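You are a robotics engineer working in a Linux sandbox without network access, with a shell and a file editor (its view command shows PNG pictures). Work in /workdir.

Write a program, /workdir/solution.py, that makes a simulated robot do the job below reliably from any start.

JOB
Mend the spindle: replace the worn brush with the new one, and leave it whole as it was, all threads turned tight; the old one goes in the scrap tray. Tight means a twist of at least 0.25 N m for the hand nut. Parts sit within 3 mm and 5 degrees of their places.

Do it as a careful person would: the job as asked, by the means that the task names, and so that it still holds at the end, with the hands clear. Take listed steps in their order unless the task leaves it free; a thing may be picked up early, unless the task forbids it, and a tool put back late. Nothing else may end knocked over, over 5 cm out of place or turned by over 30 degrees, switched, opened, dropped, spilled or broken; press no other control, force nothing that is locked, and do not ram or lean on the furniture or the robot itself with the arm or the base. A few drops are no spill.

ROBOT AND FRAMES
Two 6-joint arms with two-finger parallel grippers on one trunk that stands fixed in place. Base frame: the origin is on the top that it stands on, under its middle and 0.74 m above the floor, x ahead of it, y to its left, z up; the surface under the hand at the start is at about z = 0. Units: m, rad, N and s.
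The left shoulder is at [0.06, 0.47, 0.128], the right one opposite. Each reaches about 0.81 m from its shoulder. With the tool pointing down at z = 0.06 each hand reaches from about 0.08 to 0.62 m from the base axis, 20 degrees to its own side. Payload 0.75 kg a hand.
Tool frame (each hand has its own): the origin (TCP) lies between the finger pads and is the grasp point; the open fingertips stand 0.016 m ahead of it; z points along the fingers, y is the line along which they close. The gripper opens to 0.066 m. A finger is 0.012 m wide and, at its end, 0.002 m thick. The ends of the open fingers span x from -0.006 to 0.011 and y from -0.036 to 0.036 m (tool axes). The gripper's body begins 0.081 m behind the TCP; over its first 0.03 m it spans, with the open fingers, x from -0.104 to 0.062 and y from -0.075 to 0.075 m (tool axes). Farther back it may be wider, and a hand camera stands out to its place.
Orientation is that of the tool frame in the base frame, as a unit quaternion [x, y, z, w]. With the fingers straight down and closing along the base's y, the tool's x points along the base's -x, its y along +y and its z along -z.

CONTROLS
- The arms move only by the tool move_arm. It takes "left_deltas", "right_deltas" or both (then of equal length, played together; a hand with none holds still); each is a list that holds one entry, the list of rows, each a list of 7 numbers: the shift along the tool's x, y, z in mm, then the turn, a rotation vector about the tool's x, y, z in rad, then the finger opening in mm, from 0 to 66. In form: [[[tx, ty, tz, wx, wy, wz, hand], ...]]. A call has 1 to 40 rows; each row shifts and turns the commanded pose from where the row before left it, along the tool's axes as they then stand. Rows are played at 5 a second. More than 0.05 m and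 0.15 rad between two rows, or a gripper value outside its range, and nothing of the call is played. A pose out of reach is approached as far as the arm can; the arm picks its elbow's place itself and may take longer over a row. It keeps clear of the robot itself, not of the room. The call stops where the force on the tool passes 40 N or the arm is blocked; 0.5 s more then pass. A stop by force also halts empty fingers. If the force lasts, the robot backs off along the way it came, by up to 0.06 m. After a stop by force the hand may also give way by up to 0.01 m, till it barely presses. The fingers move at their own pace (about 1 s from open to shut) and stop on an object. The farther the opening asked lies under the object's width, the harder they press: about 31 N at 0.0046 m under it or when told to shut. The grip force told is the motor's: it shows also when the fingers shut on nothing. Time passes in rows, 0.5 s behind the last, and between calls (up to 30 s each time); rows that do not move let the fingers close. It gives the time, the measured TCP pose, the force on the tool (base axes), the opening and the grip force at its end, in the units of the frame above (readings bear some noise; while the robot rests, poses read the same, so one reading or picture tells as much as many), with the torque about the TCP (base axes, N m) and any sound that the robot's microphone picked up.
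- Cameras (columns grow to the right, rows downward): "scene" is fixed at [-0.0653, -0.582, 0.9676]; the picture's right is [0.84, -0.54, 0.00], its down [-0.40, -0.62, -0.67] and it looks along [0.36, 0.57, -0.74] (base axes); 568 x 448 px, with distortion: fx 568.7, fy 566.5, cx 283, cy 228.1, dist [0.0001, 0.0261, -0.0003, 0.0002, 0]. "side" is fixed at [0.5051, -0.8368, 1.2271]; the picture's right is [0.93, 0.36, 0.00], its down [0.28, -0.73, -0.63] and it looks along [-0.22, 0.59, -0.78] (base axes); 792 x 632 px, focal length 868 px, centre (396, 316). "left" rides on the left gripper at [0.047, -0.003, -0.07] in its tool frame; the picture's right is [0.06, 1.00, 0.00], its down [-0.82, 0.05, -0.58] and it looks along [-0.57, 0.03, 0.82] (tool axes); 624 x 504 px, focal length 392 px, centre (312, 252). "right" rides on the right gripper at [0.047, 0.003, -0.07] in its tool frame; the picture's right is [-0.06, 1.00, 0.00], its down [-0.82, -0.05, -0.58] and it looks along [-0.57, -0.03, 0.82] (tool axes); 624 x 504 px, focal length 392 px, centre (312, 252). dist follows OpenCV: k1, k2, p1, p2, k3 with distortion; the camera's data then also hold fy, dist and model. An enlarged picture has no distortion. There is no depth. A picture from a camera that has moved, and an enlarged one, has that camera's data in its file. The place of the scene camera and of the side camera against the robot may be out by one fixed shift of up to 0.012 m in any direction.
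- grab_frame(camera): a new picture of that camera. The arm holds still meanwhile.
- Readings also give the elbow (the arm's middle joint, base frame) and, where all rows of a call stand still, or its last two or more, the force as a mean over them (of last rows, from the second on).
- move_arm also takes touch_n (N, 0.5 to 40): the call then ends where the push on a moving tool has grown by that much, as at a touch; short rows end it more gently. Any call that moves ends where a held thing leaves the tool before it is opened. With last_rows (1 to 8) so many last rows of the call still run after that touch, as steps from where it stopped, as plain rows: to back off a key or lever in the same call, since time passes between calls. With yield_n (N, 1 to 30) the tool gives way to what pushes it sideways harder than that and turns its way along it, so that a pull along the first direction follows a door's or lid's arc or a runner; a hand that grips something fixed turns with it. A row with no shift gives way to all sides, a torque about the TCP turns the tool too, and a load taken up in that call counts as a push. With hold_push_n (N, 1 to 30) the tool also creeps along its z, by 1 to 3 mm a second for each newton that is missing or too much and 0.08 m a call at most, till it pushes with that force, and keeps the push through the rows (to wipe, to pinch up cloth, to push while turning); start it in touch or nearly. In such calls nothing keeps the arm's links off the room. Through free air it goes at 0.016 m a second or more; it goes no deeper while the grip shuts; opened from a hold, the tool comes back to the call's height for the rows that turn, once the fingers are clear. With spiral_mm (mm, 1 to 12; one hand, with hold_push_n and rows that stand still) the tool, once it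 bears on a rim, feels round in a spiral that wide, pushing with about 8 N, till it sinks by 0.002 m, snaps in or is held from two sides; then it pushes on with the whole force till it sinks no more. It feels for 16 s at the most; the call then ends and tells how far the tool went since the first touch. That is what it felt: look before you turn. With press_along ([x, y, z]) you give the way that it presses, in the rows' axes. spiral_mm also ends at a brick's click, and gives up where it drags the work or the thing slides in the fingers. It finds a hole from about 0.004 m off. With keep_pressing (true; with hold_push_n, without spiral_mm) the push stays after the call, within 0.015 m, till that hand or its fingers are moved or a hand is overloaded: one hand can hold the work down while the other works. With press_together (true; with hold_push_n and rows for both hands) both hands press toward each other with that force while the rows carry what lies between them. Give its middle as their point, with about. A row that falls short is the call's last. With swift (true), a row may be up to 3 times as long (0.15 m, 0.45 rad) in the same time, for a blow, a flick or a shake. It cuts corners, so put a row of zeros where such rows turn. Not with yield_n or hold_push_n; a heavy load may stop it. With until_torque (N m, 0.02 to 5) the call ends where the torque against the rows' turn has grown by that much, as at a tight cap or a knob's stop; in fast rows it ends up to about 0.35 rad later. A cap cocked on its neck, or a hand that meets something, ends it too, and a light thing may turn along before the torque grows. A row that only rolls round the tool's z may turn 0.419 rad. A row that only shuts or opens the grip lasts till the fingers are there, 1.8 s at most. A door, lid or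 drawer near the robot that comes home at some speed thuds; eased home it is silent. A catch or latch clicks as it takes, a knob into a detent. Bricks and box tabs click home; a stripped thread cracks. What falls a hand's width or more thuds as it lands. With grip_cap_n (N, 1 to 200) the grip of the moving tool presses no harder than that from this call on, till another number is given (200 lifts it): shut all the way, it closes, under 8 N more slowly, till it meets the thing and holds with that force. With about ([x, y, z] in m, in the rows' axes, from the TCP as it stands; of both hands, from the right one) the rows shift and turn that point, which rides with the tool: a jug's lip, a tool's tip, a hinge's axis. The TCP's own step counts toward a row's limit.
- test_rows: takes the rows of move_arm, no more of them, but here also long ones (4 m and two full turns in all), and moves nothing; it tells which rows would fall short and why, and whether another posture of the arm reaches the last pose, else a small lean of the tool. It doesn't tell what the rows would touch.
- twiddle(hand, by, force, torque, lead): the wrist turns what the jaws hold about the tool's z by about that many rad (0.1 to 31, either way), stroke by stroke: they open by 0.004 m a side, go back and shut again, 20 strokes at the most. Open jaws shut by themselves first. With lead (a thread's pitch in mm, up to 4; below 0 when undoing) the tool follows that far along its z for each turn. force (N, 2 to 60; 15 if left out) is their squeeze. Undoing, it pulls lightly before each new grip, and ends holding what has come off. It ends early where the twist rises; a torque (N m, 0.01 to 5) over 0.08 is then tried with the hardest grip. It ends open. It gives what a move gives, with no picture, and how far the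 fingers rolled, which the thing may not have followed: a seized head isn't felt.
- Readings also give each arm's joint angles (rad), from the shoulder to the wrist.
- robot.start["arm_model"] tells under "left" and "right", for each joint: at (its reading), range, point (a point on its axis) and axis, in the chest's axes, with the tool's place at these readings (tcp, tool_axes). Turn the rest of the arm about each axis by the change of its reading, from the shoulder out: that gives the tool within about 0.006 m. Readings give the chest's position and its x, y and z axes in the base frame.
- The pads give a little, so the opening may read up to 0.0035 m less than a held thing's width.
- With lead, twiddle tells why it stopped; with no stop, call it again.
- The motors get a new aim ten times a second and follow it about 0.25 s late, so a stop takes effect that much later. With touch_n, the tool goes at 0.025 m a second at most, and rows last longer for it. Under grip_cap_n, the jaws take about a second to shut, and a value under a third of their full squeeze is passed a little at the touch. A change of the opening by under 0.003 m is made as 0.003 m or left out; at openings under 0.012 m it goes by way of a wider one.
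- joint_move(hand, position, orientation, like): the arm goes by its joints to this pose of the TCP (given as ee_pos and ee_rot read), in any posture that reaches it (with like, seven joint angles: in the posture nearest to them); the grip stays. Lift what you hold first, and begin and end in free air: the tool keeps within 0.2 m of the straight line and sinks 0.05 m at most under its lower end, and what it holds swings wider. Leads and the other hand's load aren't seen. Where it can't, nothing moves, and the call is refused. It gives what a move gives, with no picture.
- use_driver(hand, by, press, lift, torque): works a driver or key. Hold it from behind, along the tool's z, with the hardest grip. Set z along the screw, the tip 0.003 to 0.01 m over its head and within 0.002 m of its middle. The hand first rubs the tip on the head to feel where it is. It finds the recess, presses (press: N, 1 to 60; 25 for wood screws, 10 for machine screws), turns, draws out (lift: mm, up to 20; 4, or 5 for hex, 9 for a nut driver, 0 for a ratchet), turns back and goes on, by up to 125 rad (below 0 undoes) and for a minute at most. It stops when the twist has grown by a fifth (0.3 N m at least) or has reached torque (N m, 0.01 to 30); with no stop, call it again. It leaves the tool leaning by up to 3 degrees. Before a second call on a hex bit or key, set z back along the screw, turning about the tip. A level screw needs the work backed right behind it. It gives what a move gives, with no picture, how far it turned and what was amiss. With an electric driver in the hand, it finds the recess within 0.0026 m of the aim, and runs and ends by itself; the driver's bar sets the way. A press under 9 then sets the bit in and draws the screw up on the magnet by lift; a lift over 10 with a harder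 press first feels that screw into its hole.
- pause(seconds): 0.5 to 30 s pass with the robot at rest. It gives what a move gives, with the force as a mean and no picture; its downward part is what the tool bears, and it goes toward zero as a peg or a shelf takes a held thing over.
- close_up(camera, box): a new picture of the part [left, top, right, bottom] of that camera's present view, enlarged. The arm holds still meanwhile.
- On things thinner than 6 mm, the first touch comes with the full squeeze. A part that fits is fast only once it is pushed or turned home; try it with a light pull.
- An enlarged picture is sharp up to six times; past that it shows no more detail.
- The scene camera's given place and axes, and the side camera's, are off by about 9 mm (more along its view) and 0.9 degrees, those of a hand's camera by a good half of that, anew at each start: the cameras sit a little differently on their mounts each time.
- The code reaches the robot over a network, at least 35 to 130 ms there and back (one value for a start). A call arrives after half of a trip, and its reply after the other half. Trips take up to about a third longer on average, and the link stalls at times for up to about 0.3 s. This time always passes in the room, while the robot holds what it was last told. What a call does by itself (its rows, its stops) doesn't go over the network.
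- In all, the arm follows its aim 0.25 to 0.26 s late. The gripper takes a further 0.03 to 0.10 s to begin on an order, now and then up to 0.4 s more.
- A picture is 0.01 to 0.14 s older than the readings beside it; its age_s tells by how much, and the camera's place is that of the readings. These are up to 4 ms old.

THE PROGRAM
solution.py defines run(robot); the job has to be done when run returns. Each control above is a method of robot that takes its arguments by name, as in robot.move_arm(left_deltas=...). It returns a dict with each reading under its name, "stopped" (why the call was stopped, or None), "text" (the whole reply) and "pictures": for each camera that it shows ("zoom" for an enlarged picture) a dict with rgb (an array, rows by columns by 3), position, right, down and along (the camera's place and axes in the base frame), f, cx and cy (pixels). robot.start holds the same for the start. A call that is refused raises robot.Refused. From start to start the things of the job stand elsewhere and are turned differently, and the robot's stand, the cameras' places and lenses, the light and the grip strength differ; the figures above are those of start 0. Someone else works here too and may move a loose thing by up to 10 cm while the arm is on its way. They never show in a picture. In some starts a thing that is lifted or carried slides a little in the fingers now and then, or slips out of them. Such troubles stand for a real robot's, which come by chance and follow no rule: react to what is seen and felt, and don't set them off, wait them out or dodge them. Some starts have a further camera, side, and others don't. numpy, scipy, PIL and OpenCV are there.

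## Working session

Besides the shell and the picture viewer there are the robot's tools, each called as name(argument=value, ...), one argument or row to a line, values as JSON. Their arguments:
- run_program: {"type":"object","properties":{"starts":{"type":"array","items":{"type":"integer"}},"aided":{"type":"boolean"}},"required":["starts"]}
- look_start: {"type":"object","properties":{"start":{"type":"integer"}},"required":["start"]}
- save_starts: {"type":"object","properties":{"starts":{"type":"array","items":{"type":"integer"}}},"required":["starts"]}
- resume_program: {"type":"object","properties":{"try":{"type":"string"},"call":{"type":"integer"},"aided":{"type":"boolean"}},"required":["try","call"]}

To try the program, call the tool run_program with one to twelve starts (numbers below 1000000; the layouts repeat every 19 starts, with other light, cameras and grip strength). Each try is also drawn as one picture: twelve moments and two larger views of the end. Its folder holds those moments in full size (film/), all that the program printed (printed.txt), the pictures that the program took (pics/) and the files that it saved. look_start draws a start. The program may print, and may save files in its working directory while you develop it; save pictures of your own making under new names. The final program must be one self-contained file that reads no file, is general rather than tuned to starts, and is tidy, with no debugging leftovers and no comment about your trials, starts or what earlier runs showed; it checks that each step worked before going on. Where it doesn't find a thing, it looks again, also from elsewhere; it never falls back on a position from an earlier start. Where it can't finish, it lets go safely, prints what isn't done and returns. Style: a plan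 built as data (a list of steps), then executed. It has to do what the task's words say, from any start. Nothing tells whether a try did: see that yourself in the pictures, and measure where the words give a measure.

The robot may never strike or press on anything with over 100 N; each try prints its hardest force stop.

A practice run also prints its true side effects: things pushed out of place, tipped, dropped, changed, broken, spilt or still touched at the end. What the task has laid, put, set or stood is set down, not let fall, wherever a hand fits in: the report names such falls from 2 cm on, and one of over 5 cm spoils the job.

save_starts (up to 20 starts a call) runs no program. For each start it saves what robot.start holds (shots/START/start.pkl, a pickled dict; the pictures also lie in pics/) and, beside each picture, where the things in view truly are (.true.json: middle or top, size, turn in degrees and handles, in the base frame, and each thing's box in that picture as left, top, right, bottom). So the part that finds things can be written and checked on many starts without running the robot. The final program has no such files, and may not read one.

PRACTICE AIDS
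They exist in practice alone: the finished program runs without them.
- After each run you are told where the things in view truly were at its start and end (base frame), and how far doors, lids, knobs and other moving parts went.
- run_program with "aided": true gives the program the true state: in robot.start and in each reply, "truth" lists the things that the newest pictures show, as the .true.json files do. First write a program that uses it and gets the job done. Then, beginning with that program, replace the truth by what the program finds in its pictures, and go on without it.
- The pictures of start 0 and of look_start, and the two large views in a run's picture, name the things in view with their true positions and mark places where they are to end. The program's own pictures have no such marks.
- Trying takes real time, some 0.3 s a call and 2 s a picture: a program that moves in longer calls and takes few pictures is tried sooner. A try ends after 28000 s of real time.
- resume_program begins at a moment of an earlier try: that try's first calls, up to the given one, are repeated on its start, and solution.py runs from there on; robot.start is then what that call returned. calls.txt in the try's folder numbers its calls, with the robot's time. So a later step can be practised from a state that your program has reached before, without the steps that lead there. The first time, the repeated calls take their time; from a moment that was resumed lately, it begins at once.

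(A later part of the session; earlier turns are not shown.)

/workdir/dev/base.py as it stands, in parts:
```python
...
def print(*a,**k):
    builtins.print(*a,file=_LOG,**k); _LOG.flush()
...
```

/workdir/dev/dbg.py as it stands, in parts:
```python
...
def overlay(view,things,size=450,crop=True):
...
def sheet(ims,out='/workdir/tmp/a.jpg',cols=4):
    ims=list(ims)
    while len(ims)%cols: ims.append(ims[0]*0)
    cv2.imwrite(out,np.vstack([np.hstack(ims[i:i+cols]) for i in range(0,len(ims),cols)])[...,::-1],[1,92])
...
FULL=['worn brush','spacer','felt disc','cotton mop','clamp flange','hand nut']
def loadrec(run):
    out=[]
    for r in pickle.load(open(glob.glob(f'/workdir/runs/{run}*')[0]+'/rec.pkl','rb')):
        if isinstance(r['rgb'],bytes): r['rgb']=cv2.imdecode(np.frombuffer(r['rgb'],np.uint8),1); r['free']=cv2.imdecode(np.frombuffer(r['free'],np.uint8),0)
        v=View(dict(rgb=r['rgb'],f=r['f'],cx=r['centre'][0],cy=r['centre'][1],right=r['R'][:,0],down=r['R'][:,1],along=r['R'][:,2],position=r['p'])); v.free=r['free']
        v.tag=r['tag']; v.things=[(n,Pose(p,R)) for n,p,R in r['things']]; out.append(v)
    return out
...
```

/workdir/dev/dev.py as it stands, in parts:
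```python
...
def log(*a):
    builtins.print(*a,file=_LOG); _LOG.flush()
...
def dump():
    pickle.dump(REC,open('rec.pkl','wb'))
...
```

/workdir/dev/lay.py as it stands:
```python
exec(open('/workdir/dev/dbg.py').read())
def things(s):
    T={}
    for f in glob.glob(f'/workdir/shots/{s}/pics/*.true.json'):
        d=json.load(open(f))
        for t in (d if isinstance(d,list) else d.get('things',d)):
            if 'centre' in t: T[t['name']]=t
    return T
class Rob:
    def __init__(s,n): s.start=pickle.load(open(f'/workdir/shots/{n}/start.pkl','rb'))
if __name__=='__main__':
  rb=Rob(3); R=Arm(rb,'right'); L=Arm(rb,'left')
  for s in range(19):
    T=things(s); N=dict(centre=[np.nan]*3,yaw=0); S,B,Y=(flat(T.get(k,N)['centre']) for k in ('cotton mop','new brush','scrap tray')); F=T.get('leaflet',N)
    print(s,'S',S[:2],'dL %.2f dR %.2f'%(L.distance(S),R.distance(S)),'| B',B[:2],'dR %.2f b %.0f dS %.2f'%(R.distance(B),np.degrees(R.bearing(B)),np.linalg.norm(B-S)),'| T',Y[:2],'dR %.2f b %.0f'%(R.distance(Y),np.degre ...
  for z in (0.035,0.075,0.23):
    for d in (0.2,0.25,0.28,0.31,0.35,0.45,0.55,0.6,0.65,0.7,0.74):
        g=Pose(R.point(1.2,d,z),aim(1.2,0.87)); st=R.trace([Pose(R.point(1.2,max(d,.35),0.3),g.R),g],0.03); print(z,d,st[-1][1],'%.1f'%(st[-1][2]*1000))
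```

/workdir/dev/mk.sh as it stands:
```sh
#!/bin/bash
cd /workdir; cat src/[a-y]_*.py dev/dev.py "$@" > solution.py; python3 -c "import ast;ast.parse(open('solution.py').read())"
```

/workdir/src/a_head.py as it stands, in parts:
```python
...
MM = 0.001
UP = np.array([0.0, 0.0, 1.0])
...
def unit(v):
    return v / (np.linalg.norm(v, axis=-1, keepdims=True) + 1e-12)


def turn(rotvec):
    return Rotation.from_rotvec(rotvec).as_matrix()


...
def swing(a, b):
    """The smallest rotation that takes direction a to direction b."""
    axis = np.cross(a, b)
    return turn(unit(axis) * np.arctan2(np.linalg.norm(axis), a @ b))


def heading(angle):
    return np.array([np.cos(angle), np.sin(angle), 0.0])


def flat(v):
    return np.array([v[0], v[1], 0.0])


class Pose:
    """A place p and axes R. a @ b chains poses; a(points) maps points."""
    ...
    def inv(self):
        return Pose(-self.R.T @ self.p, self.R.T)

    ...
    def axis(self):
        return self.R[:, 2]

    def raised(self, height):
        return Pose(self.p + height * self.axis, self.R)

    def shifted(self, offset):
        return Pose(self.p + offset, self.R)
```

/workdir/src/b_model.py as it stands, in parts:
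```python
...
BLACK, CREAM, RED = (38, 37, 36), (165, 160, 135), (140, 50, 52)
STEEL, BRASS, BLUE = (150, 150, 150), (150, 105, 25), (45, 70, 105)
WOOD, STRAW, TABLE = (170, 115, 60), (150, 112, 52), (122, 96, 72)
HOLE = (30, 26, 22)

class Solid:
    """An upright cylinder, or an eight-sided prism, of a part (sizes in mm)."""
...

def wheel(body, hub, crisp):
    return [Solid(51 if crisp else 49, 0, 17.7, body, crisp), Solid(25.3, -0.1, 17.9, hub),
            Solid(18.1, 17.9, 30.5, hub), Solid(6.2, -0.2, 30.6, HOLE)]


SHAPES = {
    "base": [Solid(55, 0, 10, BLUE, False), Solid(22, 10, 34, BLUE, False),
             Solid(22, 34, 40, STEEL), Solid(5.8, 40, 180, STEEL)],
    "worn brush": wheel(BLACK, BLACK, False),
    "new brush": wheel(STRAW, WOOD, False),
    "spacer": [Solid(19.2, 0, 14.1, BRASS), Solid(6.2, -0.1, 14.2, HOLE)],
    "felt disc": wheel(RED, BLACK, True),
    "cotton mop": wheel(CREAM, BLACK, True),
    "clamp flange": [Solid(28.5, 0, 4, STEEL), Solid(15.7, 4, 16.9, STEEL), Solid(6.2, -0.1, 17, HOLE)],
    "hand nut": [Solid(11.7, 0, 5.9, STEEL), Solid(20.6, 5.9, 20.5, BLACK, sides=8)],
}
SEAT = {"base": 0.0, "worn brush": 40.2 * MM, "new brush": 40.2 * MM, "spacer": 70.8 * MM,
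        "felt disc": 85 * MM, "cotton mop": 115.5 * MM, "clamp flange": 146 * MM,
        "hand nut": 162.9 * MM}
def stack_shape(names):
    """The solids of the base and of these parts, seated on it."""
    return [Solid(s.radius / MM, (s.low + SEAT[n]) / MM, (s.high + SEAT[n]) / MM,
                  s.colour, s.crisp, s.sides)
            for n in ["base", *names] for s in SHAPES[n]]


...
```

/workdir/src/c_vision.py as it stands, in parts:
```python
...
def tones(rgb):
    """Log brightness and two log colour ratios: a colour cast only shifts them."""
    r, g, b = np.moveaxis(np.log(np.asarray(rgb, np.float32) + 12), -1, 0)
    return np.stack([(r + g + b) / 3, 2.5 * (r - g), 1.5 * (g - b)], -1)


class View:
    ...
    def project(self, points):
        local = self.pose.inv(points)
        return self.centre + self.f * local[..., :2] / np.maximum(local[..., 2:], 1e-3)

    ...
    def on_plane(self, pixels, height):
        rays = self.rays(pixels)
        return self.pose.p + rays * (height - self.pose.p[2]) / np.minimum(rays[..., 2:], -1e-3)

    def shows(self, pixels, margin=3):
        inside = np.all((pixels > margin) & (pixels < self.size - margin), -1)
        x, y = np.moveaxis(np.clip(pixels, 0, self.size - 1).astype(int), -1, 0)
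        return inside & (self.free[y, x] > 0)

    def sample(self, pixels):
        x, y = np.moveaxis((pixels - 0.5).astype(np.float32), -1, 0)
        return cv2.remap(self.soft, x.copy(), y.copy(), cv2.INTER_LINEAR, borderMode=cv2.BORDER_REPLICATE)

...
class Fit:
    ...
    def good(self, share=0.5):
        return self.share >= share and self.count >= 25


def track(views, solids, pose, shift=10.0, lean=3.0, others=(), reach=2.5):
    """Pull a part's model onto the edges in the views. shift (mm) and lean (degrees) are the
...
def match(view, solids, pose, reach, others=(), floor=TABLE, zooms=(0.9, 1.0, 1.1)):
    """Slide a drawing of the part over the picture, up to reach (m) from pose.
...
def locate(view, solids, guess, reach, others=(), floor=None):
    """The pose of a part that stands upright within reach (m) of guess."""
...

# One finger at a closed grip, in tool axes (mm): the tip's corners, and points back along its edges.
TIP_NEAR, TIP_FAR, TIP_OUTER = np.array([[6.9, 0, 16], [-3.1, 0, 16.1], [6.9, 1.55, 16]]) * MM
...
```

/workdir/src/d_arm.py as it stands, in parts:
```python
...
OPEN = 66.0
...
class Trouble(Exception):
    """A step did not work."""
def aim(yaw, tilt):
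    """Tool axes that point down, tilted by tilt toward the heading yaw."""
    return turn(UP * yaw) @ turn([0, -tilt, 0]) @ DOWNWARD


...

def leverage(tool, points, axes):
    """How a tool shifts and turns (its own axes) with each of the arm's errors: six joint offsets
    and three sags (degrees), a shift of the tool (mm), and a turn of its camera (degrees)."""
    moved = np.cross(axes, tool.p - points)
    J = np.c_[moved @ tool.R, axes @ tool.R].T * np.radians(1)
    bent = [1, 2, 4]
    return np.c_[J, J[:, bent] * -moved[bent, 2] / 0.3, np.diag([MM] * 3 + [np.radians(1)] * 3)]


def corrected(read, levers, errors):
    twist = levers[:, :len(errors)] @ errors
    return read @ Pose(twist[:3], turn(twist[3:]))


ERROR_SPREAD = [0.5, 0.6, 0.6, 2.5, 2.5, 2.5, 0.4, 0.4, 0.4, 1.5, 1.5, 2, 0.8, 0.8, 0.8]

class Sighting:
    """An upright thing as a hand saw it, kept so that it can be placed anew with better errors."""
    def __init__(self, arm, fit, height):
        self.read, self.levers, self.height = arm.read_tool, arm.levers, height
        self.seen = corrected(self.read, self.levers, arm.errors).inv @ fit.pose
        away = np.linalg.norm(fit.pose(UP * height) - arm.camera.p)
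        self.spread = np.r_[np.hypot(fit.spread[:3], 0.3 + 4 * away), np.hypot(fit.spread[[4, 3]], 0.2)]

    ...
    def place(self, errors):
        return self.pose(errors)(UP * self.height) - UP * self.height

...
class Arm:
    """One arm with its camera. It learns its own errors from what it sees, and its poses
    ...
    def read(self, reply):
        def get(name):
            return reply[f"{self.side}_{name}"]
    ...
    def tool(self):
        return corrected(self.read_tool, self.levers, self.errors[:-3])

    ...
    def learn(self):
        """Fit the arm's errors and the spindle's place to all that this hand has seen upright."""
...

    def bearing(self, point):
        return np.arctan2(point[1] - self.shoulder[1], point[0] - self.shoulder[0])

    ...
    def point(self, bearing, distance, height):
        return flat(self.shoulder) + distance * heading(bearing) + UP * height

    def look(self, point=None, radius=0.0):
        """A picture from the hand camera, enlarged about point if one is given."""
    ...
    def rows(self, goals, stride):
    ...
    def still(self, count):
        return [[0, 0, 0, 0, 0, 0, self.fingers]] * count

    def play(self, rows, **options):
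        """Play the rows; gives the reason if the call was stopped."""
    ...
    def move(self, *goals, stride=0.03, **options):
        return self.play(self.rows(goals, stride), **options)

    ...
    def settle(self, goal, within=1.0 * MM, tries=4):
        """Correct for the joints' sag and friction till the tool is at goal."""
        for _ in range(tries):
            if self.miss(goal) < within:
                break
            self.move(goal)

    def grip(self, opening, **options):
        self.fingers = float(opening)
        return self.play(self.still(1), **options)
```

```bash
cd /workdir && python3 - <<'EOF'
s=open('src/d_arm.py').read()
a=s.index('def leverage('); b=s.index('def corrected')
s=s[:a]+'''def leverage(tool, points, axes):
    """How a tool shifts and turns (its own axes) with each of the arm's errors: six joint offsets,
    two leans of its foot and three sags (degrees), a shift of the tool (mm) and a turn of
    its camera (degrees)."""
    points, axes = np.r_[points, points[[0, 0]]], np.r_[axes, np.eye(3)[:2]]
    moved = np.cross(axes, tool.p - points)
    J = np.c_[moved @ tool.R, axes @ tool.R].T * np.radians(1)
    bent = [1, 2, 4]
    return np.c_[J, J[:, bent] * -moved[bent, 2] / 0.3, np.diag([MM] * 3 + [np.radians(1)] * 3)]


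'''+s[b:]
s=s.replace("[0.5, 0.6, 0.6, 2.5, 2.5, 2.5, 0.4, 0.4, 0.4, 1.5, 1.5, 2, 0.8, 0.8, 0.8]","[0.5, 0.5, 0.5, 2.5, 2.5, 3, 0.6, 0.6, 0.3, 0.3, 0.3, 1, 1, 2, 0.7, 0.7, 0.7]")
s=s.replace("        self.read, self.levers, self.height = arm.read_tool, arm.levers, height","        self.read, self.levers, self.joints, self.height = arm.read_tool, arm.levers, arm.joints, height")
s=s.replace('''    def bearing(self, point):''','''    def shaft(self):
        """The spindle's place, as seen from the postures most like the present one."""
        weights = [(0.02 + np.sum((s.joints - self.joints) ** 2 * [1, 1, 1, 1, 1, 0.1])) ** -2
                   / np.sum(s.spread[:2] ** 2) for s in self.spindle_sightings]
        return np.average([s.place(self.errors) for s in self.spindle_sightings], 0, weights)

    def bearing(self, point):''')
s=s.replace('''    def grip(self, opening, **options):''','''    def downward(self):
        """The way straight down, in the axes of the rows."""
        return [float(v) for v in unit(np.array(self.rows([self.tool.shifted(-0.03 * UP)], 0.04)[0][:3]))]

    def press(self, force, rows=None, **options):
        """Creep straight down till the tool pushes with this force, and keep that through the rows."""
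        return self.play(rows or self.still(2), hold_push_n=force, press_along=self.downward(), **options)

    def roll_rows(self, angle, step=0.41, rise=0.0):
        """Rows that turn a downward tool by angle about the vertical, and raise it."""
        count = int(np.ceil(abs(angle) / step))
        return [[0, 0, -rise / MM / count, 0, 0, -angle / count, self.fingers]] * count

    @property
    def roll(self):
        """How far the wrist has turned a downward tool about the vertical."""
        return self.joints[5] * np.sign(self.chain.axes[5] @ -self.chain.end.axis)

    def grip(self, opening, **options):''')
open('src/d_arm.py','w').write(s)

s=open('src/b_model.py').read()
s=s.replace('Solid(22, 34, 40, STEEL), Solid(5.8, 40, 180, STEEL)]','Solid(22, 34, 40, STEEL), Solid(5.8, 40, 177, STEEL), Solid(4.5, 177, 180, STEEL)]')
s=s.replace('Solid(20.6, 5.9, 20.5, BLACK, sides=8)]','Solid(20.6, 5.9, 20.5, BLACK, sides=8),\n                 Solid(6.2, -0.1, 20.6, HOLE)]')
open('src/b_model.py','w').write(s)

s=open('src/c_vision.py').read()
a=s.index('# One finger at a closed grip')
s=s[:a]+'''def candidates(view, solids):
    """Places on the table where this view may show an upright part: [(correlation, place), ...]."""
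    found = []
    for u in np.stack(np.meshgrid(np.arange(5) + 0.5, np.arange(4) + 0.5), -1).reshape(-1, 2) / [5, 4]:
        guess = flat(view.on_plane(u * view.size, max(s.high for s in solids) / 2))
        if on_bench(guess, 0.15):
            cell = 0.75 * view.size[0] / 5 / view.f * np.linalg.norm(guess - view.pose.p)
            for reach in (cell, 0.02):
                pose, score = match(view, solids, Pose(guess), reach, zooms=(1.0,))
                middle = pose(UP * max(s.high for s in solids) / 2)
                guess = flat(view.on_plane(view.project(middle), middle[2] - pose.p[2]))
                if score < 0.3 or not on_bench(guess):
                    break
            else:
                found.append((score, guess))
    return sorted(found, key=lambda item: -item[0])


# The table within the arms' reach, as a grid of cells.
CELL = 5 * MM
BENCH = np.stack(np.meshgrid(np.arange(-0.1, 0.75, CELL), np.arange(-0.95, 0.95, CELL), [0.0]), -1)[:, :, 0]
TRAY_SIDE, TRAY_RIM, TRAY_FLOOR = 0.15, 0.026, 0.004


def on_bench(point, margin=0.0):
    return bool(np.all((point[:2] > BENCH[0, 0, :2] - margin) & (point[:2] < BENCH[-1, -1, :2] + margin)))


def bench_tones(view, height=0.0):
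    """For each cell: its tones at this height less those of the bare table, and whether it shows."""
    pixels = view.project(BENCH + UP * height)
    shown = view.shows(pixels) & (view.pose.inv(BENCH)[..., 2] > 0.05)
    seen = tones(view.sample(pixels) ** 2 - 4)
    brown = shown & (np.linalg.norm((seen - tones(TABLE))[..., 1:], axis=-1) < 0.35)
    return seen - (np.median(seen[brown], 0) if brown.sum() > 200 else tones(TABLE)), shown


def is_bare(tone):
    return (np.linalg.norm(tone[..., 1:], axis=-1) < 0.15) & (tone[..., 0] > -0.7) & (tone[..., 0] < 0.3)


def is_yellow(tone):
    return (tone[..., 2] > 0.6) & (np.abs(tone[..., 1]) < 0.45)


def bare_cells(view):
    tone, shown = bench_tones(view)
    return shown & is_bare(tone)


def find_tray(views):
    """The middle of the yellow square in these views, and the share of it that shows."""
    evidence = np.zeros(BENCH.shape[:2], np.float32)
    for view in views:
        (foot, foot_shown), (rim, rim_shown) = bench_tones(view, 0.003), bench_tones(view, TRAY_RIM - 0.003)
        evidence += foot_shown & rim_shown & is_yellow(foot) & is_yellow(rim)
        evidence -= foot_shown & is_bare(foot) | rim_shown & is_bare(rim)
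    offsets = np.stack(np.mgrid[-22:23, -22:23], -1) * CELL
    scores = []
    for angle in np.radians(np.arange(0, 90, 5)):
        square = np.abs(offsets @ turn(UP * angle)[:2, :2]).max(-1) < TRAY_SIDE / 2
        scores.append(cv2.filter2D(np.clip(evidence, -1, 1), -1, np.float32(square / square.sum()),
                                   borderType=cv2.BORDER_CONSTANT))
    score = np.max(scores, 0)
    return BENCH[score > score.max() - 0.015].mean(0), float(score.max())


'''+s[a:]
open('src/c_vision.py','w').write(s)
EOF
cat > dev/t4.py <<'EOF'
exec(open('/workdir/dev/lay.py').read().split("if __name__")[0])
import time
ims=[]
for s in (0,3,10,15):
    T=things(s); S=flat(T['cotton mop']['centre']); B=flat(T['new brush']['centre']); Y=flat(T.get('scrap tray',dict(centre=[.44,-.175,0]))['centre'])
    for v in loadrec(f'008_start{s}')[:4]:
        t=time.time(); out=''
        for sol,P in ((stack_shape(FULL),S),(SHAPES['new brush'],B)):
            c=candidates(v,sol); g=[x for x in c if np.linalg.norm(x[1]-P)<0.06]; b=[x for x in c if np.linalg.norm(x[1]-P)>0.08]
            out+=' | ok %s bad %s'%('%.2f %3.0fmm'%(g[0][0],np.linalg.norm(g[0][1]-P)*1000) if g else '-         ','%.2f'%b[0][0] if b else '-   ')
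        y,sc=find_tray([v]); print(s,v.tag.ljust(5),out,'| tray %.2f'%sc,(y-Y)[:2]*1000,'%.1fs'%(time.time()-t))
        tone,sh=bench_tones(v); im=np.zeros(sh.shape+(3,),np.uint8); im[sh]=(80,80,80); im[sh&is_bare(tone)]=(60,200,60); im[sh&is_yellow(tone)]=(255,255,0); ims.append(im[::-1])
sheet(ims,cols=8)
EOF
python3 dev/t4.py
```

```text
0 L      | ok 0.87  11mm bad -    | ok 0.52  13mm bad 0.42 | tray 0.99 [ -2.5 -30. ] 1.0s
0 R      | ok 0.82  38mm bad -    | ok 0.59  15mm bad 0.38 | tray 0.42 [ 5.  -7.5] 1.0s
0 scene  | ok 0.84   6mm bad 0.32 | ok 0.46   4mm bad 0.39 | tray 0.75 [11.67  3.33] 0.7s
0 Lout   | ok -          bad -    | ok -          bad -    | tray 0.00 [-117.6  -41.6] 0.7s
3 L      | ok 0.80  30mm bad -    | ok -          bad 0.35 | tray 0.62 [ 30.67 -72.67] 0.9s
3 R      | ok 0.84  31mm bad -    | ok 0.58   9mm bad 0.35 | tray 0.96 [26.5  6.5] 0.8s
3 scene  | ok 0.83  17mm bad 0.38 | ok -          bad -    | tray 0.34 [ 9.67 13.33] 0.7s
3 Lout   | ok -          bad 0.50 | ok -          bad -    | tray 0.00 [   4.27 -212.64] 0.7s
10 L      | ok 0.82  21mm bad 0.38 | ok -          bad -    | tray 0.00 [198.13 309.78] 0.9s
10 R      | ok 0.83  34mm bad -    | ok 0.55  24mm bad -    | tray 0.89 [-0.5 21. ] 0.8s
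10 scene  | ok -          bad 0.81 | ok -          bad 0.57 | tray 0.60 [-78.  118.5] 0.3s
10 Lout   | ok -          bad -    | ok -          bad -    | tray 0.00 [182.96  29.4 ] 0.7s
15 L      | ok 0.84  18mm bad -    | ok -          bad 0.44 | tray 0.91 [ 7.5 37.5] 0.8s
15 R      | ok 0.84   2mm bad -    | ok 0.47   3mm bad 0.35 | tray 0.67 [-13.33  -3.33] 0.9s
15 scene  | ok 0.84  14mm bad 0.32 | ok 0.53  14mm bad 0.41 | tray 0.36 [ 0.  22.5] 0.7s
15 Lout   | ok -          bad -    | ok -          bad -    | tray 0.00 [-67.75  60.16] 0.8s
```

View /workdir/tmp/a.jpg

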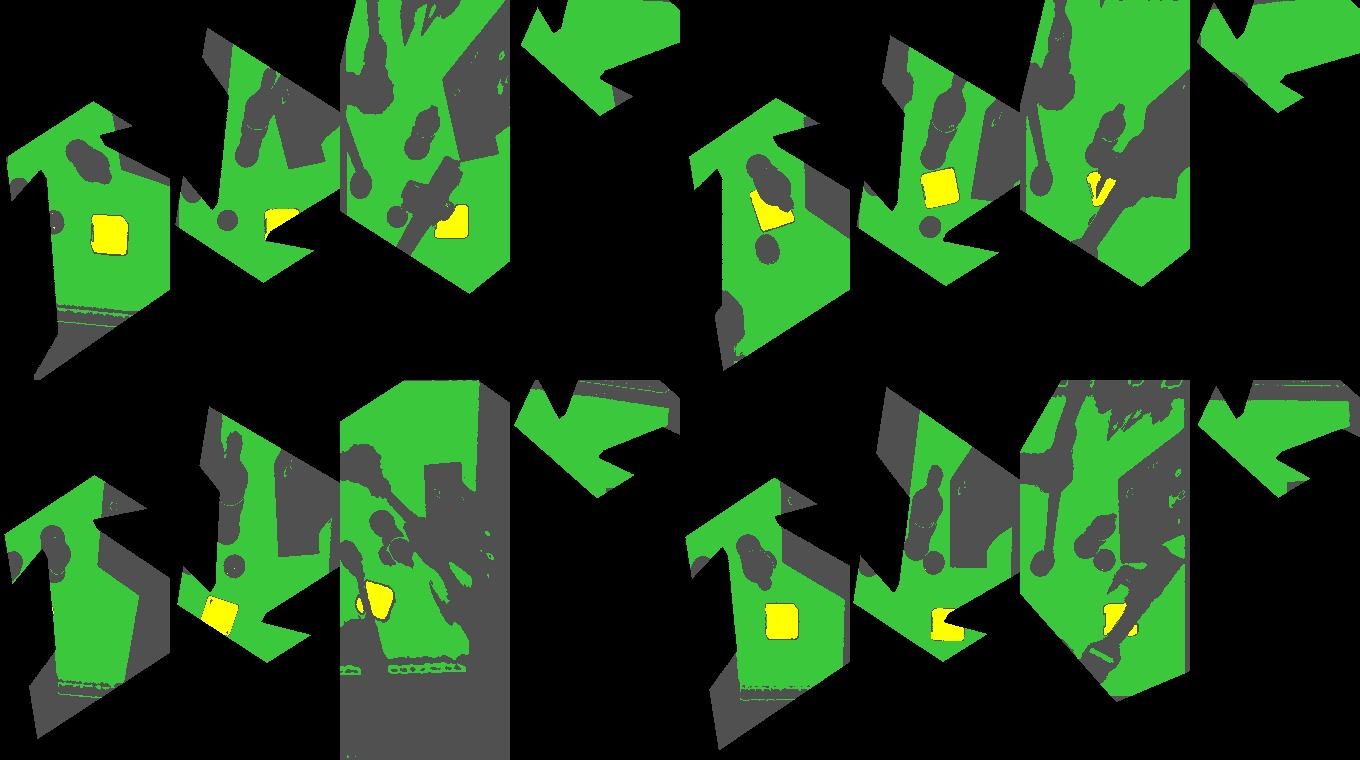

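```bash
cd /workdir && cat > dev/t5.py <<'EOF'
exec(open('/workdir/dev/lay.py').read().split("if __name__")[0])
ims=[]
for s in (0,3,10,15):
    v=loadrec(f'008_start{s}')[1]; B=flat(things(s)['new brush']['centre'])
    c=[x for x in candidates(v,SHAPES['new brush']) if np.linalg.norm(x[1]-B)<0.06][0][1]
    f=locate(v,SHAPES['new brush'],Pose(c),0.02,floor=TABLE); print(f.share,f.count,f.pose.p,f.spread)
    ims.append(overlay(v,[(SHAPES['new brush'],f.pose)],400))
    a=np.linspace(0,6.28,60); ring=np.c_[np.cos(a),np.sin(a),0*a]
    g=lambda r,z:np.median(v.sample(v.project(f.pose(ring*r*MM+UP*z*MM))[None])[0]**2-4,0)
    t=g(75,0); print('   table',t,[ (k,np.round(g(*k)/t*TABLE)) for k in ((45,18),(35,18),(22,18),(12,30.5),(2,30.5),(56,0))])
sheet(ims)
EOF
python3 dev/t5.py
```

```text
0.6532663316582915 130 [ 0.18 -0.16  0.01] [0.93 1.71 4.13 1.68 1.66 0.  ]
   table [147.29 124.95  91.35] [((45, 18), array([116.,  86.,  52.])), ((35, 18), array([151., 112.,  64.])), ((22, 18), array([148., 107.,  67.])), ((12, 30.5), array([165., 117.,  72.])), ((2, 30.5), array([37., 21.,  7.])), ((56, 0), array([116.,  88.,  62.]))]
0.8275862068965517 168 [ 0.29 -0.19  0.01] [1.21 1.07 3.17 1.3  1.34 0.  ]
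   table [135.22 106.94  80.21] [((45, 18), array([124.,  92.,  51.])), ((35, 18), array([155., 118.,  67.])), ((22, 18), array([145., 104.,  63.])), ((12, 30.5), array([165., 118.,  67.])), ((2, 30.5), array([44., 27., 11.])), ((56, 0), array([102.,  79.,  57.]))]
0.8300970873786407 171 [ 0.21 -0.02  0.03] [0.79 3.2  3.99 1.76 1.45 0.  ]
   table [116.13  93.34  73.1 ] [((45, 18), array([112.,  85.,  47.])), ((35, 18), array([155., 119.,  69.])), ((22, 18), array([141.,  99.,  57.])), ((12, 30.5), array([162., 116.,  66.])), ((2, 30.5), array([46., 26.,  6.])), ((56, 0), array([108.,  86.,  61.]))]
0.9371980676328503 194 [0.3  0.01 0.02] [2.06 3.87 4.21 1.64 1.5  0.  ]
   table [110.23  87.74  65.79] [((45, 18), array([118.,  88.,  50.])), ((35, 18), array([149., 115.,  66.])), ((22, 18), array([128.,  88.,  50.])), ((12, 30.5), array([166., 119.,  68.])), ((2, 30.5), array([48., 27., 10.])), ((56, 0), array([110.,  86.,  60.]))]
```

View /workdir/tmp/a.jpg

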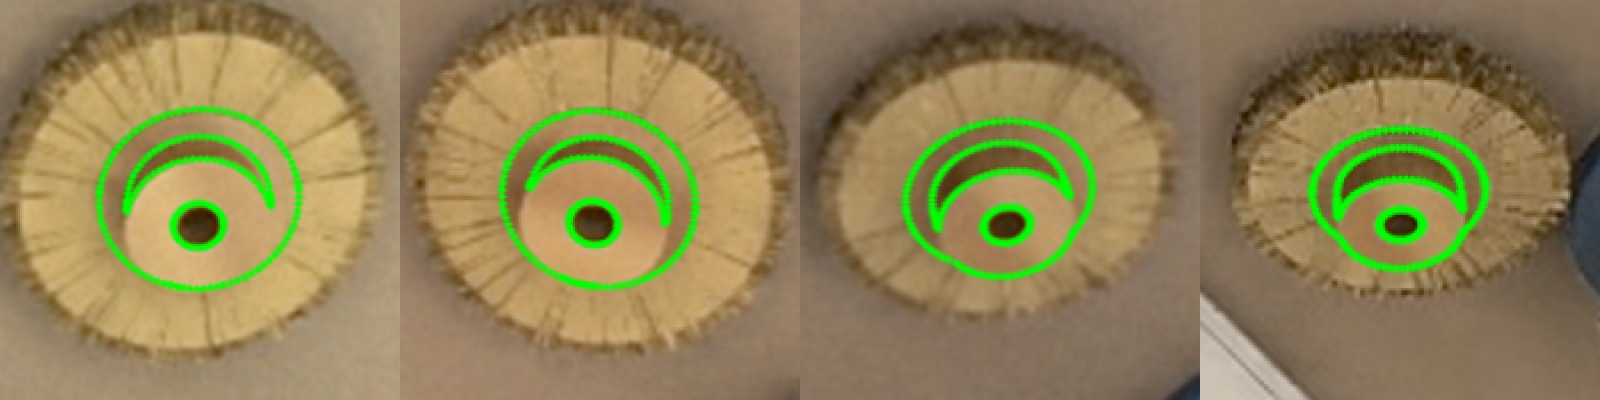

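```bash
cd /workdir && python3 - <<'EOF'
s=open('src/b_model.py').read()
s=s.replace("WOOD, STRAW, TABLE = (170, 115, 60), (150, 112, 52), (122, 96, 72)\nHOLE = (30, 26, 22)","WOOD, STRAW, BRISTLE = (160, 114, 66), (152, 116, 66), (112, 84, 46)\nTABLE, HOLE = (122, 96, 72), (30, 24, 18)")
s=s.replace('''def wheel(body, hub, crisp):
    return [Solid(51 if crisp else 49, 0, 17.7, body, crisp), Solid(25.3, -0.1, 17.9, hub),
            Solid(18.1, 17.9, 30.5, hub), Solid(6.2, -0.2, 30.6, HOLE)]
''','''def hub(colour):
    return [Solid(25.3, -0.1, 17.9, colour), Solid(18.1, 17.9, 30.5, colour), Solid(6.2, -0.2, 30.6, HOLE)]
''')
s=s.replace("wheel(BLACK, BLACK, False)","[Solid(48, 0, 17.5, BLACK, False), *hub(BLACK)]").replace("wheel(STRAW, WOOD, False)","[Solid(50, 0, 16.5, BRISTLE, False), Solid(45, 16, 17.7, STRAW, False), *hub(WOOD)]")
s=s.replace("wheel(RED, BLACK, True)","[Solid(51, 0, 17.7, RED), *hub(BLACK)]").replace("wheel(CREAM, BLACK, True)","[Solid(51, 0, 17.7, CREAM), *hub(BLACK)]")
open('src/b_model.py','w').write(s)
EOF
python3 dev/t4.py | grep -v Lout | cut -c1-75
cat > src/e_job.py <<'EOF'


# ---------------------------------------------------------------- the job

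NUT, WORN, NEW = "hand nut", "worn brush", "new brush"
UPPER = ["spacer", "felt disc", "cotton mop", "clamp flange", NUT]
SLANT = np.radians(52)      # the lean of a hand that grips far below the shaft's tip
TIP = 180 * MM              # the height of the shaft's tip
CARRY = 232 * MM            # a hand at this height carries any part over it
PITCH = 1.75 * MM
STROKE = 7 * np.pi / 4      # seven flats of the nut
TIGHT = 0.42

# For each part: the height on it that the fingertips reach down to, and its width there.
HOLDS = {name: (tips * MM, width * MM) for name, tips, width in [
    (NUT, 4, 38), ("clamp flange", 6, 31.4), ("cotton mop", 19.5, 36.2), ("felt disc", 19.5, 36.2),
    ("spacer", 2.5, 38.4), (WORN, 19.5, 36.2), (NEW, 19.5, 36.2)]}


class Lost(Trouble):
    """The part is not where it should be, in the hand or in its place."""


def height_of(name):
    return max(s.high for s in SHAPES[name])


def radius_of(name):
    return max(s.radius for s in SHAPES[name])


def tilt_for(name):
    """Upright, the hand's body would meet the shaft's tip before the fingers reach the low parts."""
    return SLANT if SEAT[name] < 80 * MM else 0.0


def yaw_of(pose):
    return np.arctan2(pose.R[1, 0], pose.R[0, 0])


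def upright(place, yaw=0.0):
    return Pose(place, turn(UP * yaw))


def grip_pose(name, place, yaw, tilt):
    """The tool's pose for gripping a part whose underside is at place."""
    R = aim(yaw, tilt)
    ahead = 4 * MM if tilt else 0.0 if name == NUT else -2 * MM
    return Pose(place + UP * (HOLDS[name][0] - (R @ TIP_NEAR)[2]) - ahead * heading(yaw), R)


def across_flats(nut_yaw, yaw):
    """The heading nearest to yaw at which the fingers close on two flats of the nut."""
    return yaw + (nut_yaw - yaw) % (np.pi / 4) - np.pi / 8


def fit_nut(view, pose, others=()):
    """The nut near pose, whichever way it is turned."""
    fits = [track([view], SHAPES[NUT], pose @ upright((0, 0, 0), yaw), 3, 1, others)
            for yaw in np.radians([0, 15, 30])]
    return max(fits, key=lambda fit: fit.count)


class Job:
    def __init__(self, robot):
        self.robot = robot
        self.arms = [Arm(robot, "left"), Arm(robot, "right")]
        self.stack = [WORN, *UPPER]     # the parts on the spindle, from the bottom
        self.loose = {}                 # the places of the parts that lie on the table
        self.bare = np.zeros(BENCH.shape[:2], bool)
        self.near = self.far = self.tray = None
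        self.hand = self.part = self.held = self.tilt = None
        self.nut_yaw = 0.0

    # ---- moving about

    def other(self, arm):
        return self.arms[arm is self.arms[0]]

    def go(self, arm, *goals, **options):
        """A move through free air."""
        stopped = arm.move(*goals, **options)
        self.check_hold(arm)
        if stopped:
            raise Trouble(f"the {arm.side} hand was stopped: {stopped}")

    def travel(self, arm, goal):
        """Up to carrying height, round on the inner side, and to goal."""
        tool = arm.tool
        if np.linalg.norm(flat(goal.p - tool.p)) < 0.02 and tool.p[2] > goal.p[2]:
            return self.go(arm, goal)
        inner = min(arm.distance(tool.p), arm.distance(goal.p), 0.45)
        start, end = arm.bearing(tool.p), arm.bearing(goal.p)
        top = CARRY + 0.015
        way = [Pose(flat(tool.p) + UP * max(CARRY, tool.p[2]), tool.R)]
        if abs(end - start) > 0.2:
            way += [Pose(arm.point(start, inner, max(top, min(tool.p[2], goal.p[2]))), tool.R),
                    Pose(arm.point(end, inner, max(top, goal.p[2])), goal.R)]
        way += [Pose(flat(goal.p) + UP * max(CARRY, goal.p[2]), goal.R), goal]
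        self.go(arm, *way)

    def overlook(self, arm, bearing, tilt=0.0):
        """A wide view from the drawn-in hand."""
        self.travel(arm, Pose(arm.point(bearing, 0.2, 0.33), aim(bearing, tilt)))
        view = arm.look()
        self.bare |= bare_cells(view)
        return view

    def stand_back(self, arm):
        if arm.distance(arm.tool.p) > 0.25:
            bearing = arm.bearing(arm.tool.p)
            self.travel(arm, Pose(arm.point(bearing, 0.2, 0.33), aim(bearing, 0)))

    def face(self, arm, place, height, tilt, back=None):
        """Put the hand where its camera has a good view of a thing this high at place."""
        yaw = arm.bearing(place)
        back = (0.1 if tilt else 0.02) if back is None else back
        self.travel(arm, Pose(flat(place) - back * heading(yaw) + UP * height, aim(yaw, tilt)))

    # ---- finding things

    def wide_views(self, arm):
        """Views of the table in front of the robot, each from somewhere else."""
        middle = arm.bearing(np.array([0.3, 0.0, 0.0]))
        for offset, tilt in [(0, 0), (0.45, -0.2), (-0.45, -0.2), (0, -0.55), (0.9, -0.2), (-0.9, -0.2)]:
            bearing = middle - np.sign(middle) * offset
            yield self.overlook(arm, bearing, tilt)

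    def survey(self):
        """Find the spindle, and let both arms learn their errors on it."""
        solids = stack_shape(self.stack)
        for views in zip(*(self.wide_views(arm) for arm in self.arms)):
            for arm, view in zip(self.arms, views):
                found = candidates(view, solids)
                if arm.spindle is None and found and found[0][0] > 0.6:
                    arm.spindle = found[0][1]
            known = [arm.spindle for arm in self.arms if arm.spindle is not None]
            if known:
                break
        else:
            raise Trouble("the spindle was not found")
        self.near, self.far = sorted(self.arms, key=lambda arm: arm.distance(known[0]))
        for arm in self.arms:
            arm.spindle = known[0] if arm.spindle is None else arm.spindle
        self.study(self.far, [(0.25, 0.3, 0.3), (0.13, 0.2, SLANT), (0.11, 0.12, SLANT), (0.07, 0.215, SLANT)])
        self.find_new_brush()
        self.look_for_tray(self.far)
        self.stand_back(self.far)
        outward = np.sign(self.near.shoulder[1])
        for bearing in (1.2, 0.7, 0.2):
            self.overlook(self.near, outward * bearing, -0.3)
        self.study(self.near, [(0.06, 0.29, 0), (0.1, 0.2, SLANT), (0.11, 0.13, SLANT)])

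    def study(self, arm, stations):
        for back, height, tilt in stations:
            self.face(arm, arm.spindle, height, tilt, back)
            self.see_spindle(arm)
        if len(arm.spindle_sightings) < 2:
            raise Trouble(f"the {arm.side} hand can't make out the spindle")

    def see_spindle(self, arm, names=None):
        """Look at the spindle from where the hand is. Gives the view, and the fit or None."""
        names = self.stack if names is None else names
        reach = (0.05, 0.02, 0.01, 0.005)[min(3, len(arm.spindle_sightings))]
        middle = SEAT[names[-1]] if names else 40 * MM
        guess = upright(arm.spindle, self.nut_yaw)
        view = arm.look(guess(UP * middle), 0.07 + reach)
        fit = locate(view, stack_shape(names), guess, reach)
        if not fit.good() or fit.pose.axis[2] < 0.98:
            return view, None
        arm.spindle_sightings.append(Sighting(arm, fit, middle))
        arm.learn()
        return view, fit

    def see_loose(self, arm, name, place, reach):
        """Look for a part on the table within reach of place. Gives its pose or None."""
        view = arm.look(place + UP * height_of(name) / 2, radius_of(name) + 0.01 + reach)
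        fit = locate(view, SHAPES[name], Pose(flat(place)), reach, floor=TABLE)
        if name == NUT and fit.good(0.3):
            fit = fit_nut(view, fit.pose)
        if not fit.good(0.6) or fit.pose.axis[2] < 0.98 or abs(fit.pose.p[2]) > 0.03:
            return None
        sighting = Sighting(arm, fit, height_of(name))
        arm.table_sightings.append(sighting)
        arm.learn()
        self.loose[name] = flat(sighting.place(arm.errors))
        return upright(sighting.place(arm.errors), yaw_of(fit.pose))

    def search(self, name, arm, views):
        """Check the places where the part seems to lie, in one view after another."""
        for view in views:
            for score, place in candidates(view, SHAPES[name])[:1]:
                if score > 0.5 and 0.15 < arm.distance(place) < 0.68:
                    self.face(arm, place, CARRY, 0.0, min(0.12, arm.distance(place) - 0.15))
                    if self.see_loose(arm, name, place, 0.04):
                        return True
        return False

    def find_new_brush(self):
        if not self.search(NEW, self.far, self.wide_views(self.far)):
            raise Trouble("the new brush was not found")

    def look_for_tray(self, arm):
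        for view in self.wide_views(arm):
            place, share = find_tray([view])
            if share > 0.25:
                bearing = arm.bearing(place)
                self.travel(arm, Pose(arm.point(bearing, max(0.2, arm.distance(place) - 0.15), 0.28),
                                      aim(bearing, -0.1 if arm.distance(place) > 0.33 else -0.4)))
                self.tray, share = find_tray([arm.look()])
                if share > 0.5:
                    return
        raise Trouble("the scrap tray was not found")

    def free_spot(self, arm, name):
        """A place on the bare table, out of the way, where the hand can lay this part down."""
        clearance = cv2.distanceTransform(self.bare.astype(np.uint8), cv2.DIST_L2, 5) * CELL
        offsets = BENCH - flat(arm.shoulder)
        distance, bearing = np.linalg.norm(offsets, axis=-1), np.arctan2(offsets[..., 1], offsets[..., 0])
        room = np.minimum(clearance - 0.1, 0.4 - distance)
        room = np.minimum(room, distance - (0.34 if self.tilt else 0.26))
        for other, place in self.loose.items():
            if other != name:
                apart = max(radius_of(name) + radius_of(other) + 0.035, 0.1, 0.15 if self.tilt else 0)
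                room = np.minimum(room, np.linalg.norm(BENCH - place, axis=-1) - apart)
        cost = np.abs(bearing - arm.bearing(arm.spindle)) + 4 * distance - 100 * np.minimum(room, 0)
        best = np.unravel_index(cost.argmin(), cost.shape)
        if room[best] < -0.03:
            raise Trouble(f"there is no room on the table for the {name}")
        return BENCH[best]

    # ---- holding things

    def check_hold(self, arm):
        if arm is self.hand and arm.opening < HOLDS[self.part][1] - 6 * MM:
            raise Lost(f"the {self.part} slipped out of the fingers")

    def grasp(self, arm, name, pose, tilt, yaw=None):
        """Close the fingers on the part that stands at pose."""
        yaw = arm.bearing(pose.p) if yaw is None else yaw
        goal = grip_pose(name, pose.p, across_flats(yaw_of(pose), yaw) if name == NUT else yaw, tilt)
        arm.fingers = OPEN
        self.go(arm, goal.shifted(0.025 * UP))
        self.go(arm, goal.shifted(0.01 * UP))
        self.go(arm, goal.shifted(0.002 * UP))
        arm.settle(goal, 1.5 * MM, 2)
        arm.grip(0)
        if abs(arm.opening - HOLDS[name][1]) > 4 * MM:
            arm.grip(OPEN)
            raise Lost(f"the fingers did not close on the {name}")
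        self.hand, self.part, self.tilt = arm, name, tilt
        self.held = arm.tool.inv @ pose
        self.held.p[1] -= self.held(UP * HOLDS[name][0])[1]

    def see_held(self):
        """Measure how the part sits in the fingers."""
        arm, name = self.hand, self.part
        guess = arm.tool @ self.held
        view = arm.look(guess(UP * height_of(name)), radius_of(name) + 0.01)
        fit = locate(view, SHAPES[name], guess, 4 * MM)
        if fit.good(0.55) and np.linalg.norm(fit.pose.p - guess.p) < 0.02:
            self.held = arm.tool.inv @ fit.pose

    def carrying(self, place, yaw=None):
        """The tool's pose that has the held part upright with its underside at place."""
        R = aim(self.hand.bearing(place) if yaw is None else yaw, self.tilt)
        R = swing(R @ self.held.axis, UP) @ R
        return Pose(place - R @ self.held.p, R)

    @property
    def underside(self):
        return (self.hand.tool @ self.held).p

    def let_go(self):
        arm, self.hand = self.hand, None
        arm.grip(OPEN)
        self.go(arm, arm.tool.shifted(0.025 * UP))

    def lower_onto(self, place, slack):
        """Set the held part down at place, by feel."""
        arm = self.hand
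        self.go(arm, self.carrying(place + 0.02 * UP))
        arm.press(4)
        self.check_hold(arm)
        return abs(self.underside[2] - place[2]) < slack

    # ---- taking parts

    def take_from_spindle(self, name):
        arm, tilt = self.far if name in (WORN, NEW) else self.near, tilt_for(name)
        self.stand_back(self.other(arm))
        self.face(arm, arm.spindle, SEAT[name] + 0.075 if tilt else CARRY, tilt)
        view, fit = self.see_spindle(arm)
        if name == NUT:
            self.unscrew(arm)
        else:
            self.grasp(arm, name, upright(arm.shaft() + UP * SEAT[name]), tilt)
        self.stack.remove(name)
        yaw = None if name != NUT else arm.bearing(arm.spindle) + arm.roll
        self.go(arm, self.carrying(flat(arm.shaft()) + UP * (TIP + 0.014), yaw), stride=0.015)
        self.see_held()

    def unscrew(self, arm):
        yaw = arm.bearing(arm.spindle)
        for roll in (-1.3, -2.6):
            self.go(arm, Pose(arm.spindle + UP * CARRY, aim(yaw + roll, 0)))
            view, fit = self.see_spindle(arm)
        nut = fit_nut(view, (fit.pose if fit else Pose(arm.shaft())).raised(SEAT[NUT]))
        self.nut_yaw = yaw_of(nut.pose)
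        self.grasp(arm, NUT, upright(arm.shaft() + UP * SEAT[NUT], self.nut_yaw), 0.0, yaw - 2.6)
        for stroke in range(14):
            angle = np.pi / 4 * min(7, (2.95 - arm.roll) // (np.pi / 4))
            arm.play(arm.roll_rows(angle, rise=PITCH * angle / (2 * np.pi)))
            if stroke >= 4 and self.comes_away(arm):
                return
            arm.grip(52)
            arm.play(arm.roll_rows(-STROKE, rise=0.4 * MM))
            arm.grip(0)
        raise Trouble("the hand nut does not come off")

    def comes_away(self, arm):
        """Pull lightly on the held nut; it stays where it was if the thread holds it."""
        start = arm.tool.p[2]
        for pulls in (1, 2):
            arm.play([[0, 0, -5, 0, 0, 0, 0]] * 2)
            if arm.tool.p[2] - start < (2.5 * MM, 9 * MM)[pulls - 1]:
                arm.play([[0, 0, 4.5 * pulls, 0, 0, 0, 0]] * 2)
                return False
        return True

    def take_from_table(self, name):
        arm, tilt = self.far if name in (WORN, NEW) else self.near, tilt_for(name)
        self.stand_back(self.other(arm))
        self.face(arm, self.loose[name], 0.095 if tilt else 0.11, tilt)
        pose = self.see_loose(arm, name, self.loose[name], 0.02)
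        if pose is None:
            raise Lost(f"the {name} is not where it lay")
        self.grasp(arm, name, pose, tilt)
        del self.loose[name]
        self.go(arm, arm.tool.shifted(0.04 * UP))
        self.see_held()

    # ---- putting parts

    def lay_aside(self, name):
        arm = self.hand
        place = self.free_spot(arm, name)
        self.travel(arm, self.carrying(place + 0.04 * UP))
        if not self.lower_onto(place, 0.015):
            raise Trouble(f"the {name} did not come to rest on the table")
        self.loose[name] = flat(self.underside)
        self.let_go()

    def scrap(self, name):
        arm = self.hand
        place = self.tray + UP * TRAY_FLOOR
        self.travel(arm, self.carrying(place + 0.06 * UP))
        if not self.lower_onto(place, 0.012):
            raise Trouble(f"the {name} did not come to rest in the tray")
        self.let_go()
        self.stand_back(arm)

    def slide_on(self, name):
        arm = self.hand
        self.travel(arm, self.carrying(arm.spindle + UP * (TIP + 0.02)))
        self.see_held()
        self.find_shaft()
        seat = flat(arm.shaft()) + UP * SEAT[name]
        if self.underside[2] > seat[2] + 0.03:
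            self.go(arm, self.carrying(seat + 0.015 * UP), stride=0.012)
        arm.press(6)
        if abs(self.underside[2] - seat[2]) > 5 * MM:
            raise Trouble(f"the {name} did not slide home")
        self.stack.append(name)
        self.let_go()
        self.face(arm, arm.spindle, SEAT[name] + 0.075 if self.tilt else CARRY, self.tilt)
        self.see_spindle(arm)

    def find_shaft(self, yaw=None):
        """Bring the held part's hole over the shaft's tip, and feel it on."""
        arm = self.hand
        for height in (0.012, 0.007):
            self.go(arm, self.carrying(flat(arm.shaft()) + UP * (TIP + height), yaw))
        arm.settle(self.carrying(flat(arm.shaft()) + UP * (TIP + 0.004), yaw), 1.2 * MM, 3)
        arm.press(8, spiral_mm=4)
        self.check_hold(arm)

    def screw_on(self, name):
        arm = self.hand
        yaw = arm.bearing(arm.spindle) + 2.75
        self.travel(arm, self.carrying(arm.spindle + UP * (TIP + 0.02)))
        self.go(arm, self.carrying(arm.spindle + UP * (TIP + 0.02), yaw))
        self.see_held()
        self.find_shaft(yaw)
        for stroke in range(12):
            if stroke < 5:
                arm.press(4, arm.roll_rows(-STROKE), until_torque=0.3)
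            else:
                while arm.roll > -2.6:
                    arm.play(arm.roll_rows(-0.3, 0.1, -0.08 * MM))
                    if arm.torque[2] > 0.15:
                        break
                if arm.torque[2] > 0.15:
                    for _ in range(12):
                        arm.play(arm.roll_rows(-0.04, 0.04) + arm.still(2))
                        if arm.torque[2] > TIGHT:
                            break
                    break
            if stroke == 0 and self.comes_away(arm):
                raise Trouble("the thread did not catch")
            arm.grip(52)
            arm.play(arm.roll_rows(np.pi / 4 * ((2.95 - arm.roll) // (np.pi / 4))))
            arm.grip(0)
        self.stack.append(name)
        self.let_go()

    def bring(self, name, put):
        (self.take_from_spindle if name in self.stack else self.take_from_table)(name)
        put(self, name)

    def finish(self):
        self.face(self.near, self.near.spindle, CARRY, 0.0)
        self.see_spindle(self.near)
        for arm in self.arms:
            self.stand_back(arm)


PLAN = [
    ("find the things", Job.survey),
    *[(f"take off the {name}", Job.bring, name, Job.lay_aside) for name in reversed(UPPER)],
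    ("put the worn brush in the scrap tray", Job.bring, WORN, Job.scrap),
    *[(f"put on the {name}", Job.bring, name, Job.slide_on) for name in [NEW, *UPPER[:-1]]],
    ("screw the hand nut tight", Job.bring, NUT, Job.screw_on),
    ("check the spindle and draw the hands back", Job.finish),
]
EOF
cat > dev/e7.py <<'EOF'
def state(job):
    d={k:v for k,v in vars(job).items() if k not in('robot','arms','near','far','hand','held')}
    d['held']=job.held and vars(job.held)
    for k in ('near','far','hand'): d[k]=getattr(job,k) and getattr(job,k).side
    d['arms']=[dict(side=A.side,errors=A.errors,spindle=A.spindle,fingers=A.fingers,**{k:[vars(s)|dict(read=vars(s.read),seen=vars(s.seen)) for s in getattr(A,k)] for k in('spindle_sightings','table_sightings')}) for A in job.arms]
    return pickle.dumps(d)
def restore(job,blob):
    d=pickle.loads(blob); by={A.side:A for A in job.arms}
    for a in d.pop('arms'):
        A=by[a['side']]
        for k in('spindle_sightings','table_sightings'):
            L=[]
            for s in a[k]:
                o=Sighting.__new__(Sighting); o.__dict__.update(s,read=Pose(**s['read']),seen=Pose(**s['seen'])); L.append(o)
            a[k]=L
        A.__dict__.update(a)
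    for k in ('near','far','hand'): d[k]=d[k] and by[d[k]]
    d['held']=d['held'] and Pose(**d['held']); job.__dict__.update(d)
class Counted:
    def __init__(s,r): s._r=r; s.start=r.start; s.Refused=r.Refused; s.n=0
    def __getattr__(s,k):
        f=getattr(s._r,k)
        def g(**kw):
            r=f(**kw); s.n+=1; return r
        return g
def run(robot):
    robot=Counted(robot); STATES={}; first=0
    if robot.start['clock']>1:
        src,first=open('/workdir/tmp/resume.txt').read().split(); first=int(first); old=pickle.load(open(f'/workdir/runs/{src}/states.pkl','rb'))
        now=robot.start; robot.start=old['start']; job=Job(robot); restore(job,old[first][1]); robot.n=old[first][0]
        for A in job.arms: A.read(now)
    else: job=Job(robot)
    STATES['start']=dict(robot.start)
    try:
        for k,(what,step,*args) in list(enumerate(PLAN))[first:]:
            log(f'== {k} {what} (call {robot.n})'); STATES[k]=(robot.n,state(job)); step(job,*args)
        log('== DONE')
    except Exception as e:
        log('== FAILED',traceback.format_exc()[-700:]); print('FAILED',what,repr(e))
    finally:
        for A in job.arms: log('errors',A.side,A.errors,A.spindle)
        STATES['end']=(robot.n,state(job)); dump(); pickle.dump(STATES,open('states.pkl','wb'))
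EOF
dev/mk.sh dev/e7.py
```

```text
0 L      | ok 0.87  11mm bad -    | ok 0.70  13mm bad 0.43 | tray 0.99 [ -2
0 R      | ok 0.82  38mm bad -    | ok 0.74  14mm bad 0.39 | tray 0.42 [ 5.
0 scene  | ok 0.85   6mm bad 0.32 | ok 0.55   4mm bad 0.34 | tray 0.75 [11.
3 L      | ok 0.80  30mm bad -    | ok -          bad 0.49 | tray 0.62 [ 30
3 R      | ok 0.84  31mm bad -    | ok 0.72   9mm bad 0.38 | tray 0.96 [26.
3 scene  | ok 0.83  17mm bad 0.38 | ok -          bad 0.38 | tray 0.34 [ 9.
10 L      | ok 0.82  21mm bad 0.38 | ok 0.32  34mm bad 0.38 | tray 0.00 [19
10 R      | ok 0.83  34mm bad -    | ok 0.71  24mm bad 0.41 | tray 0.89 [-0
10 scene  | ok -          bad 0.81 | ok -          bad 0.42 | tray 0.60 [-7
15 L      | ok 0.84  19mm bad -    | ok -          bad 0.47 | tray 0.91 [ 7
15 R      | ok 0.84   2mm bad -    | ok 0.60   5mm bad 0.34 | tray 0.67 [-1
15 scene  | ok 0.84  14mm bad 0.31 | ok 0.62  13mm bad 0.38 | tray 0.36 [ 0
```

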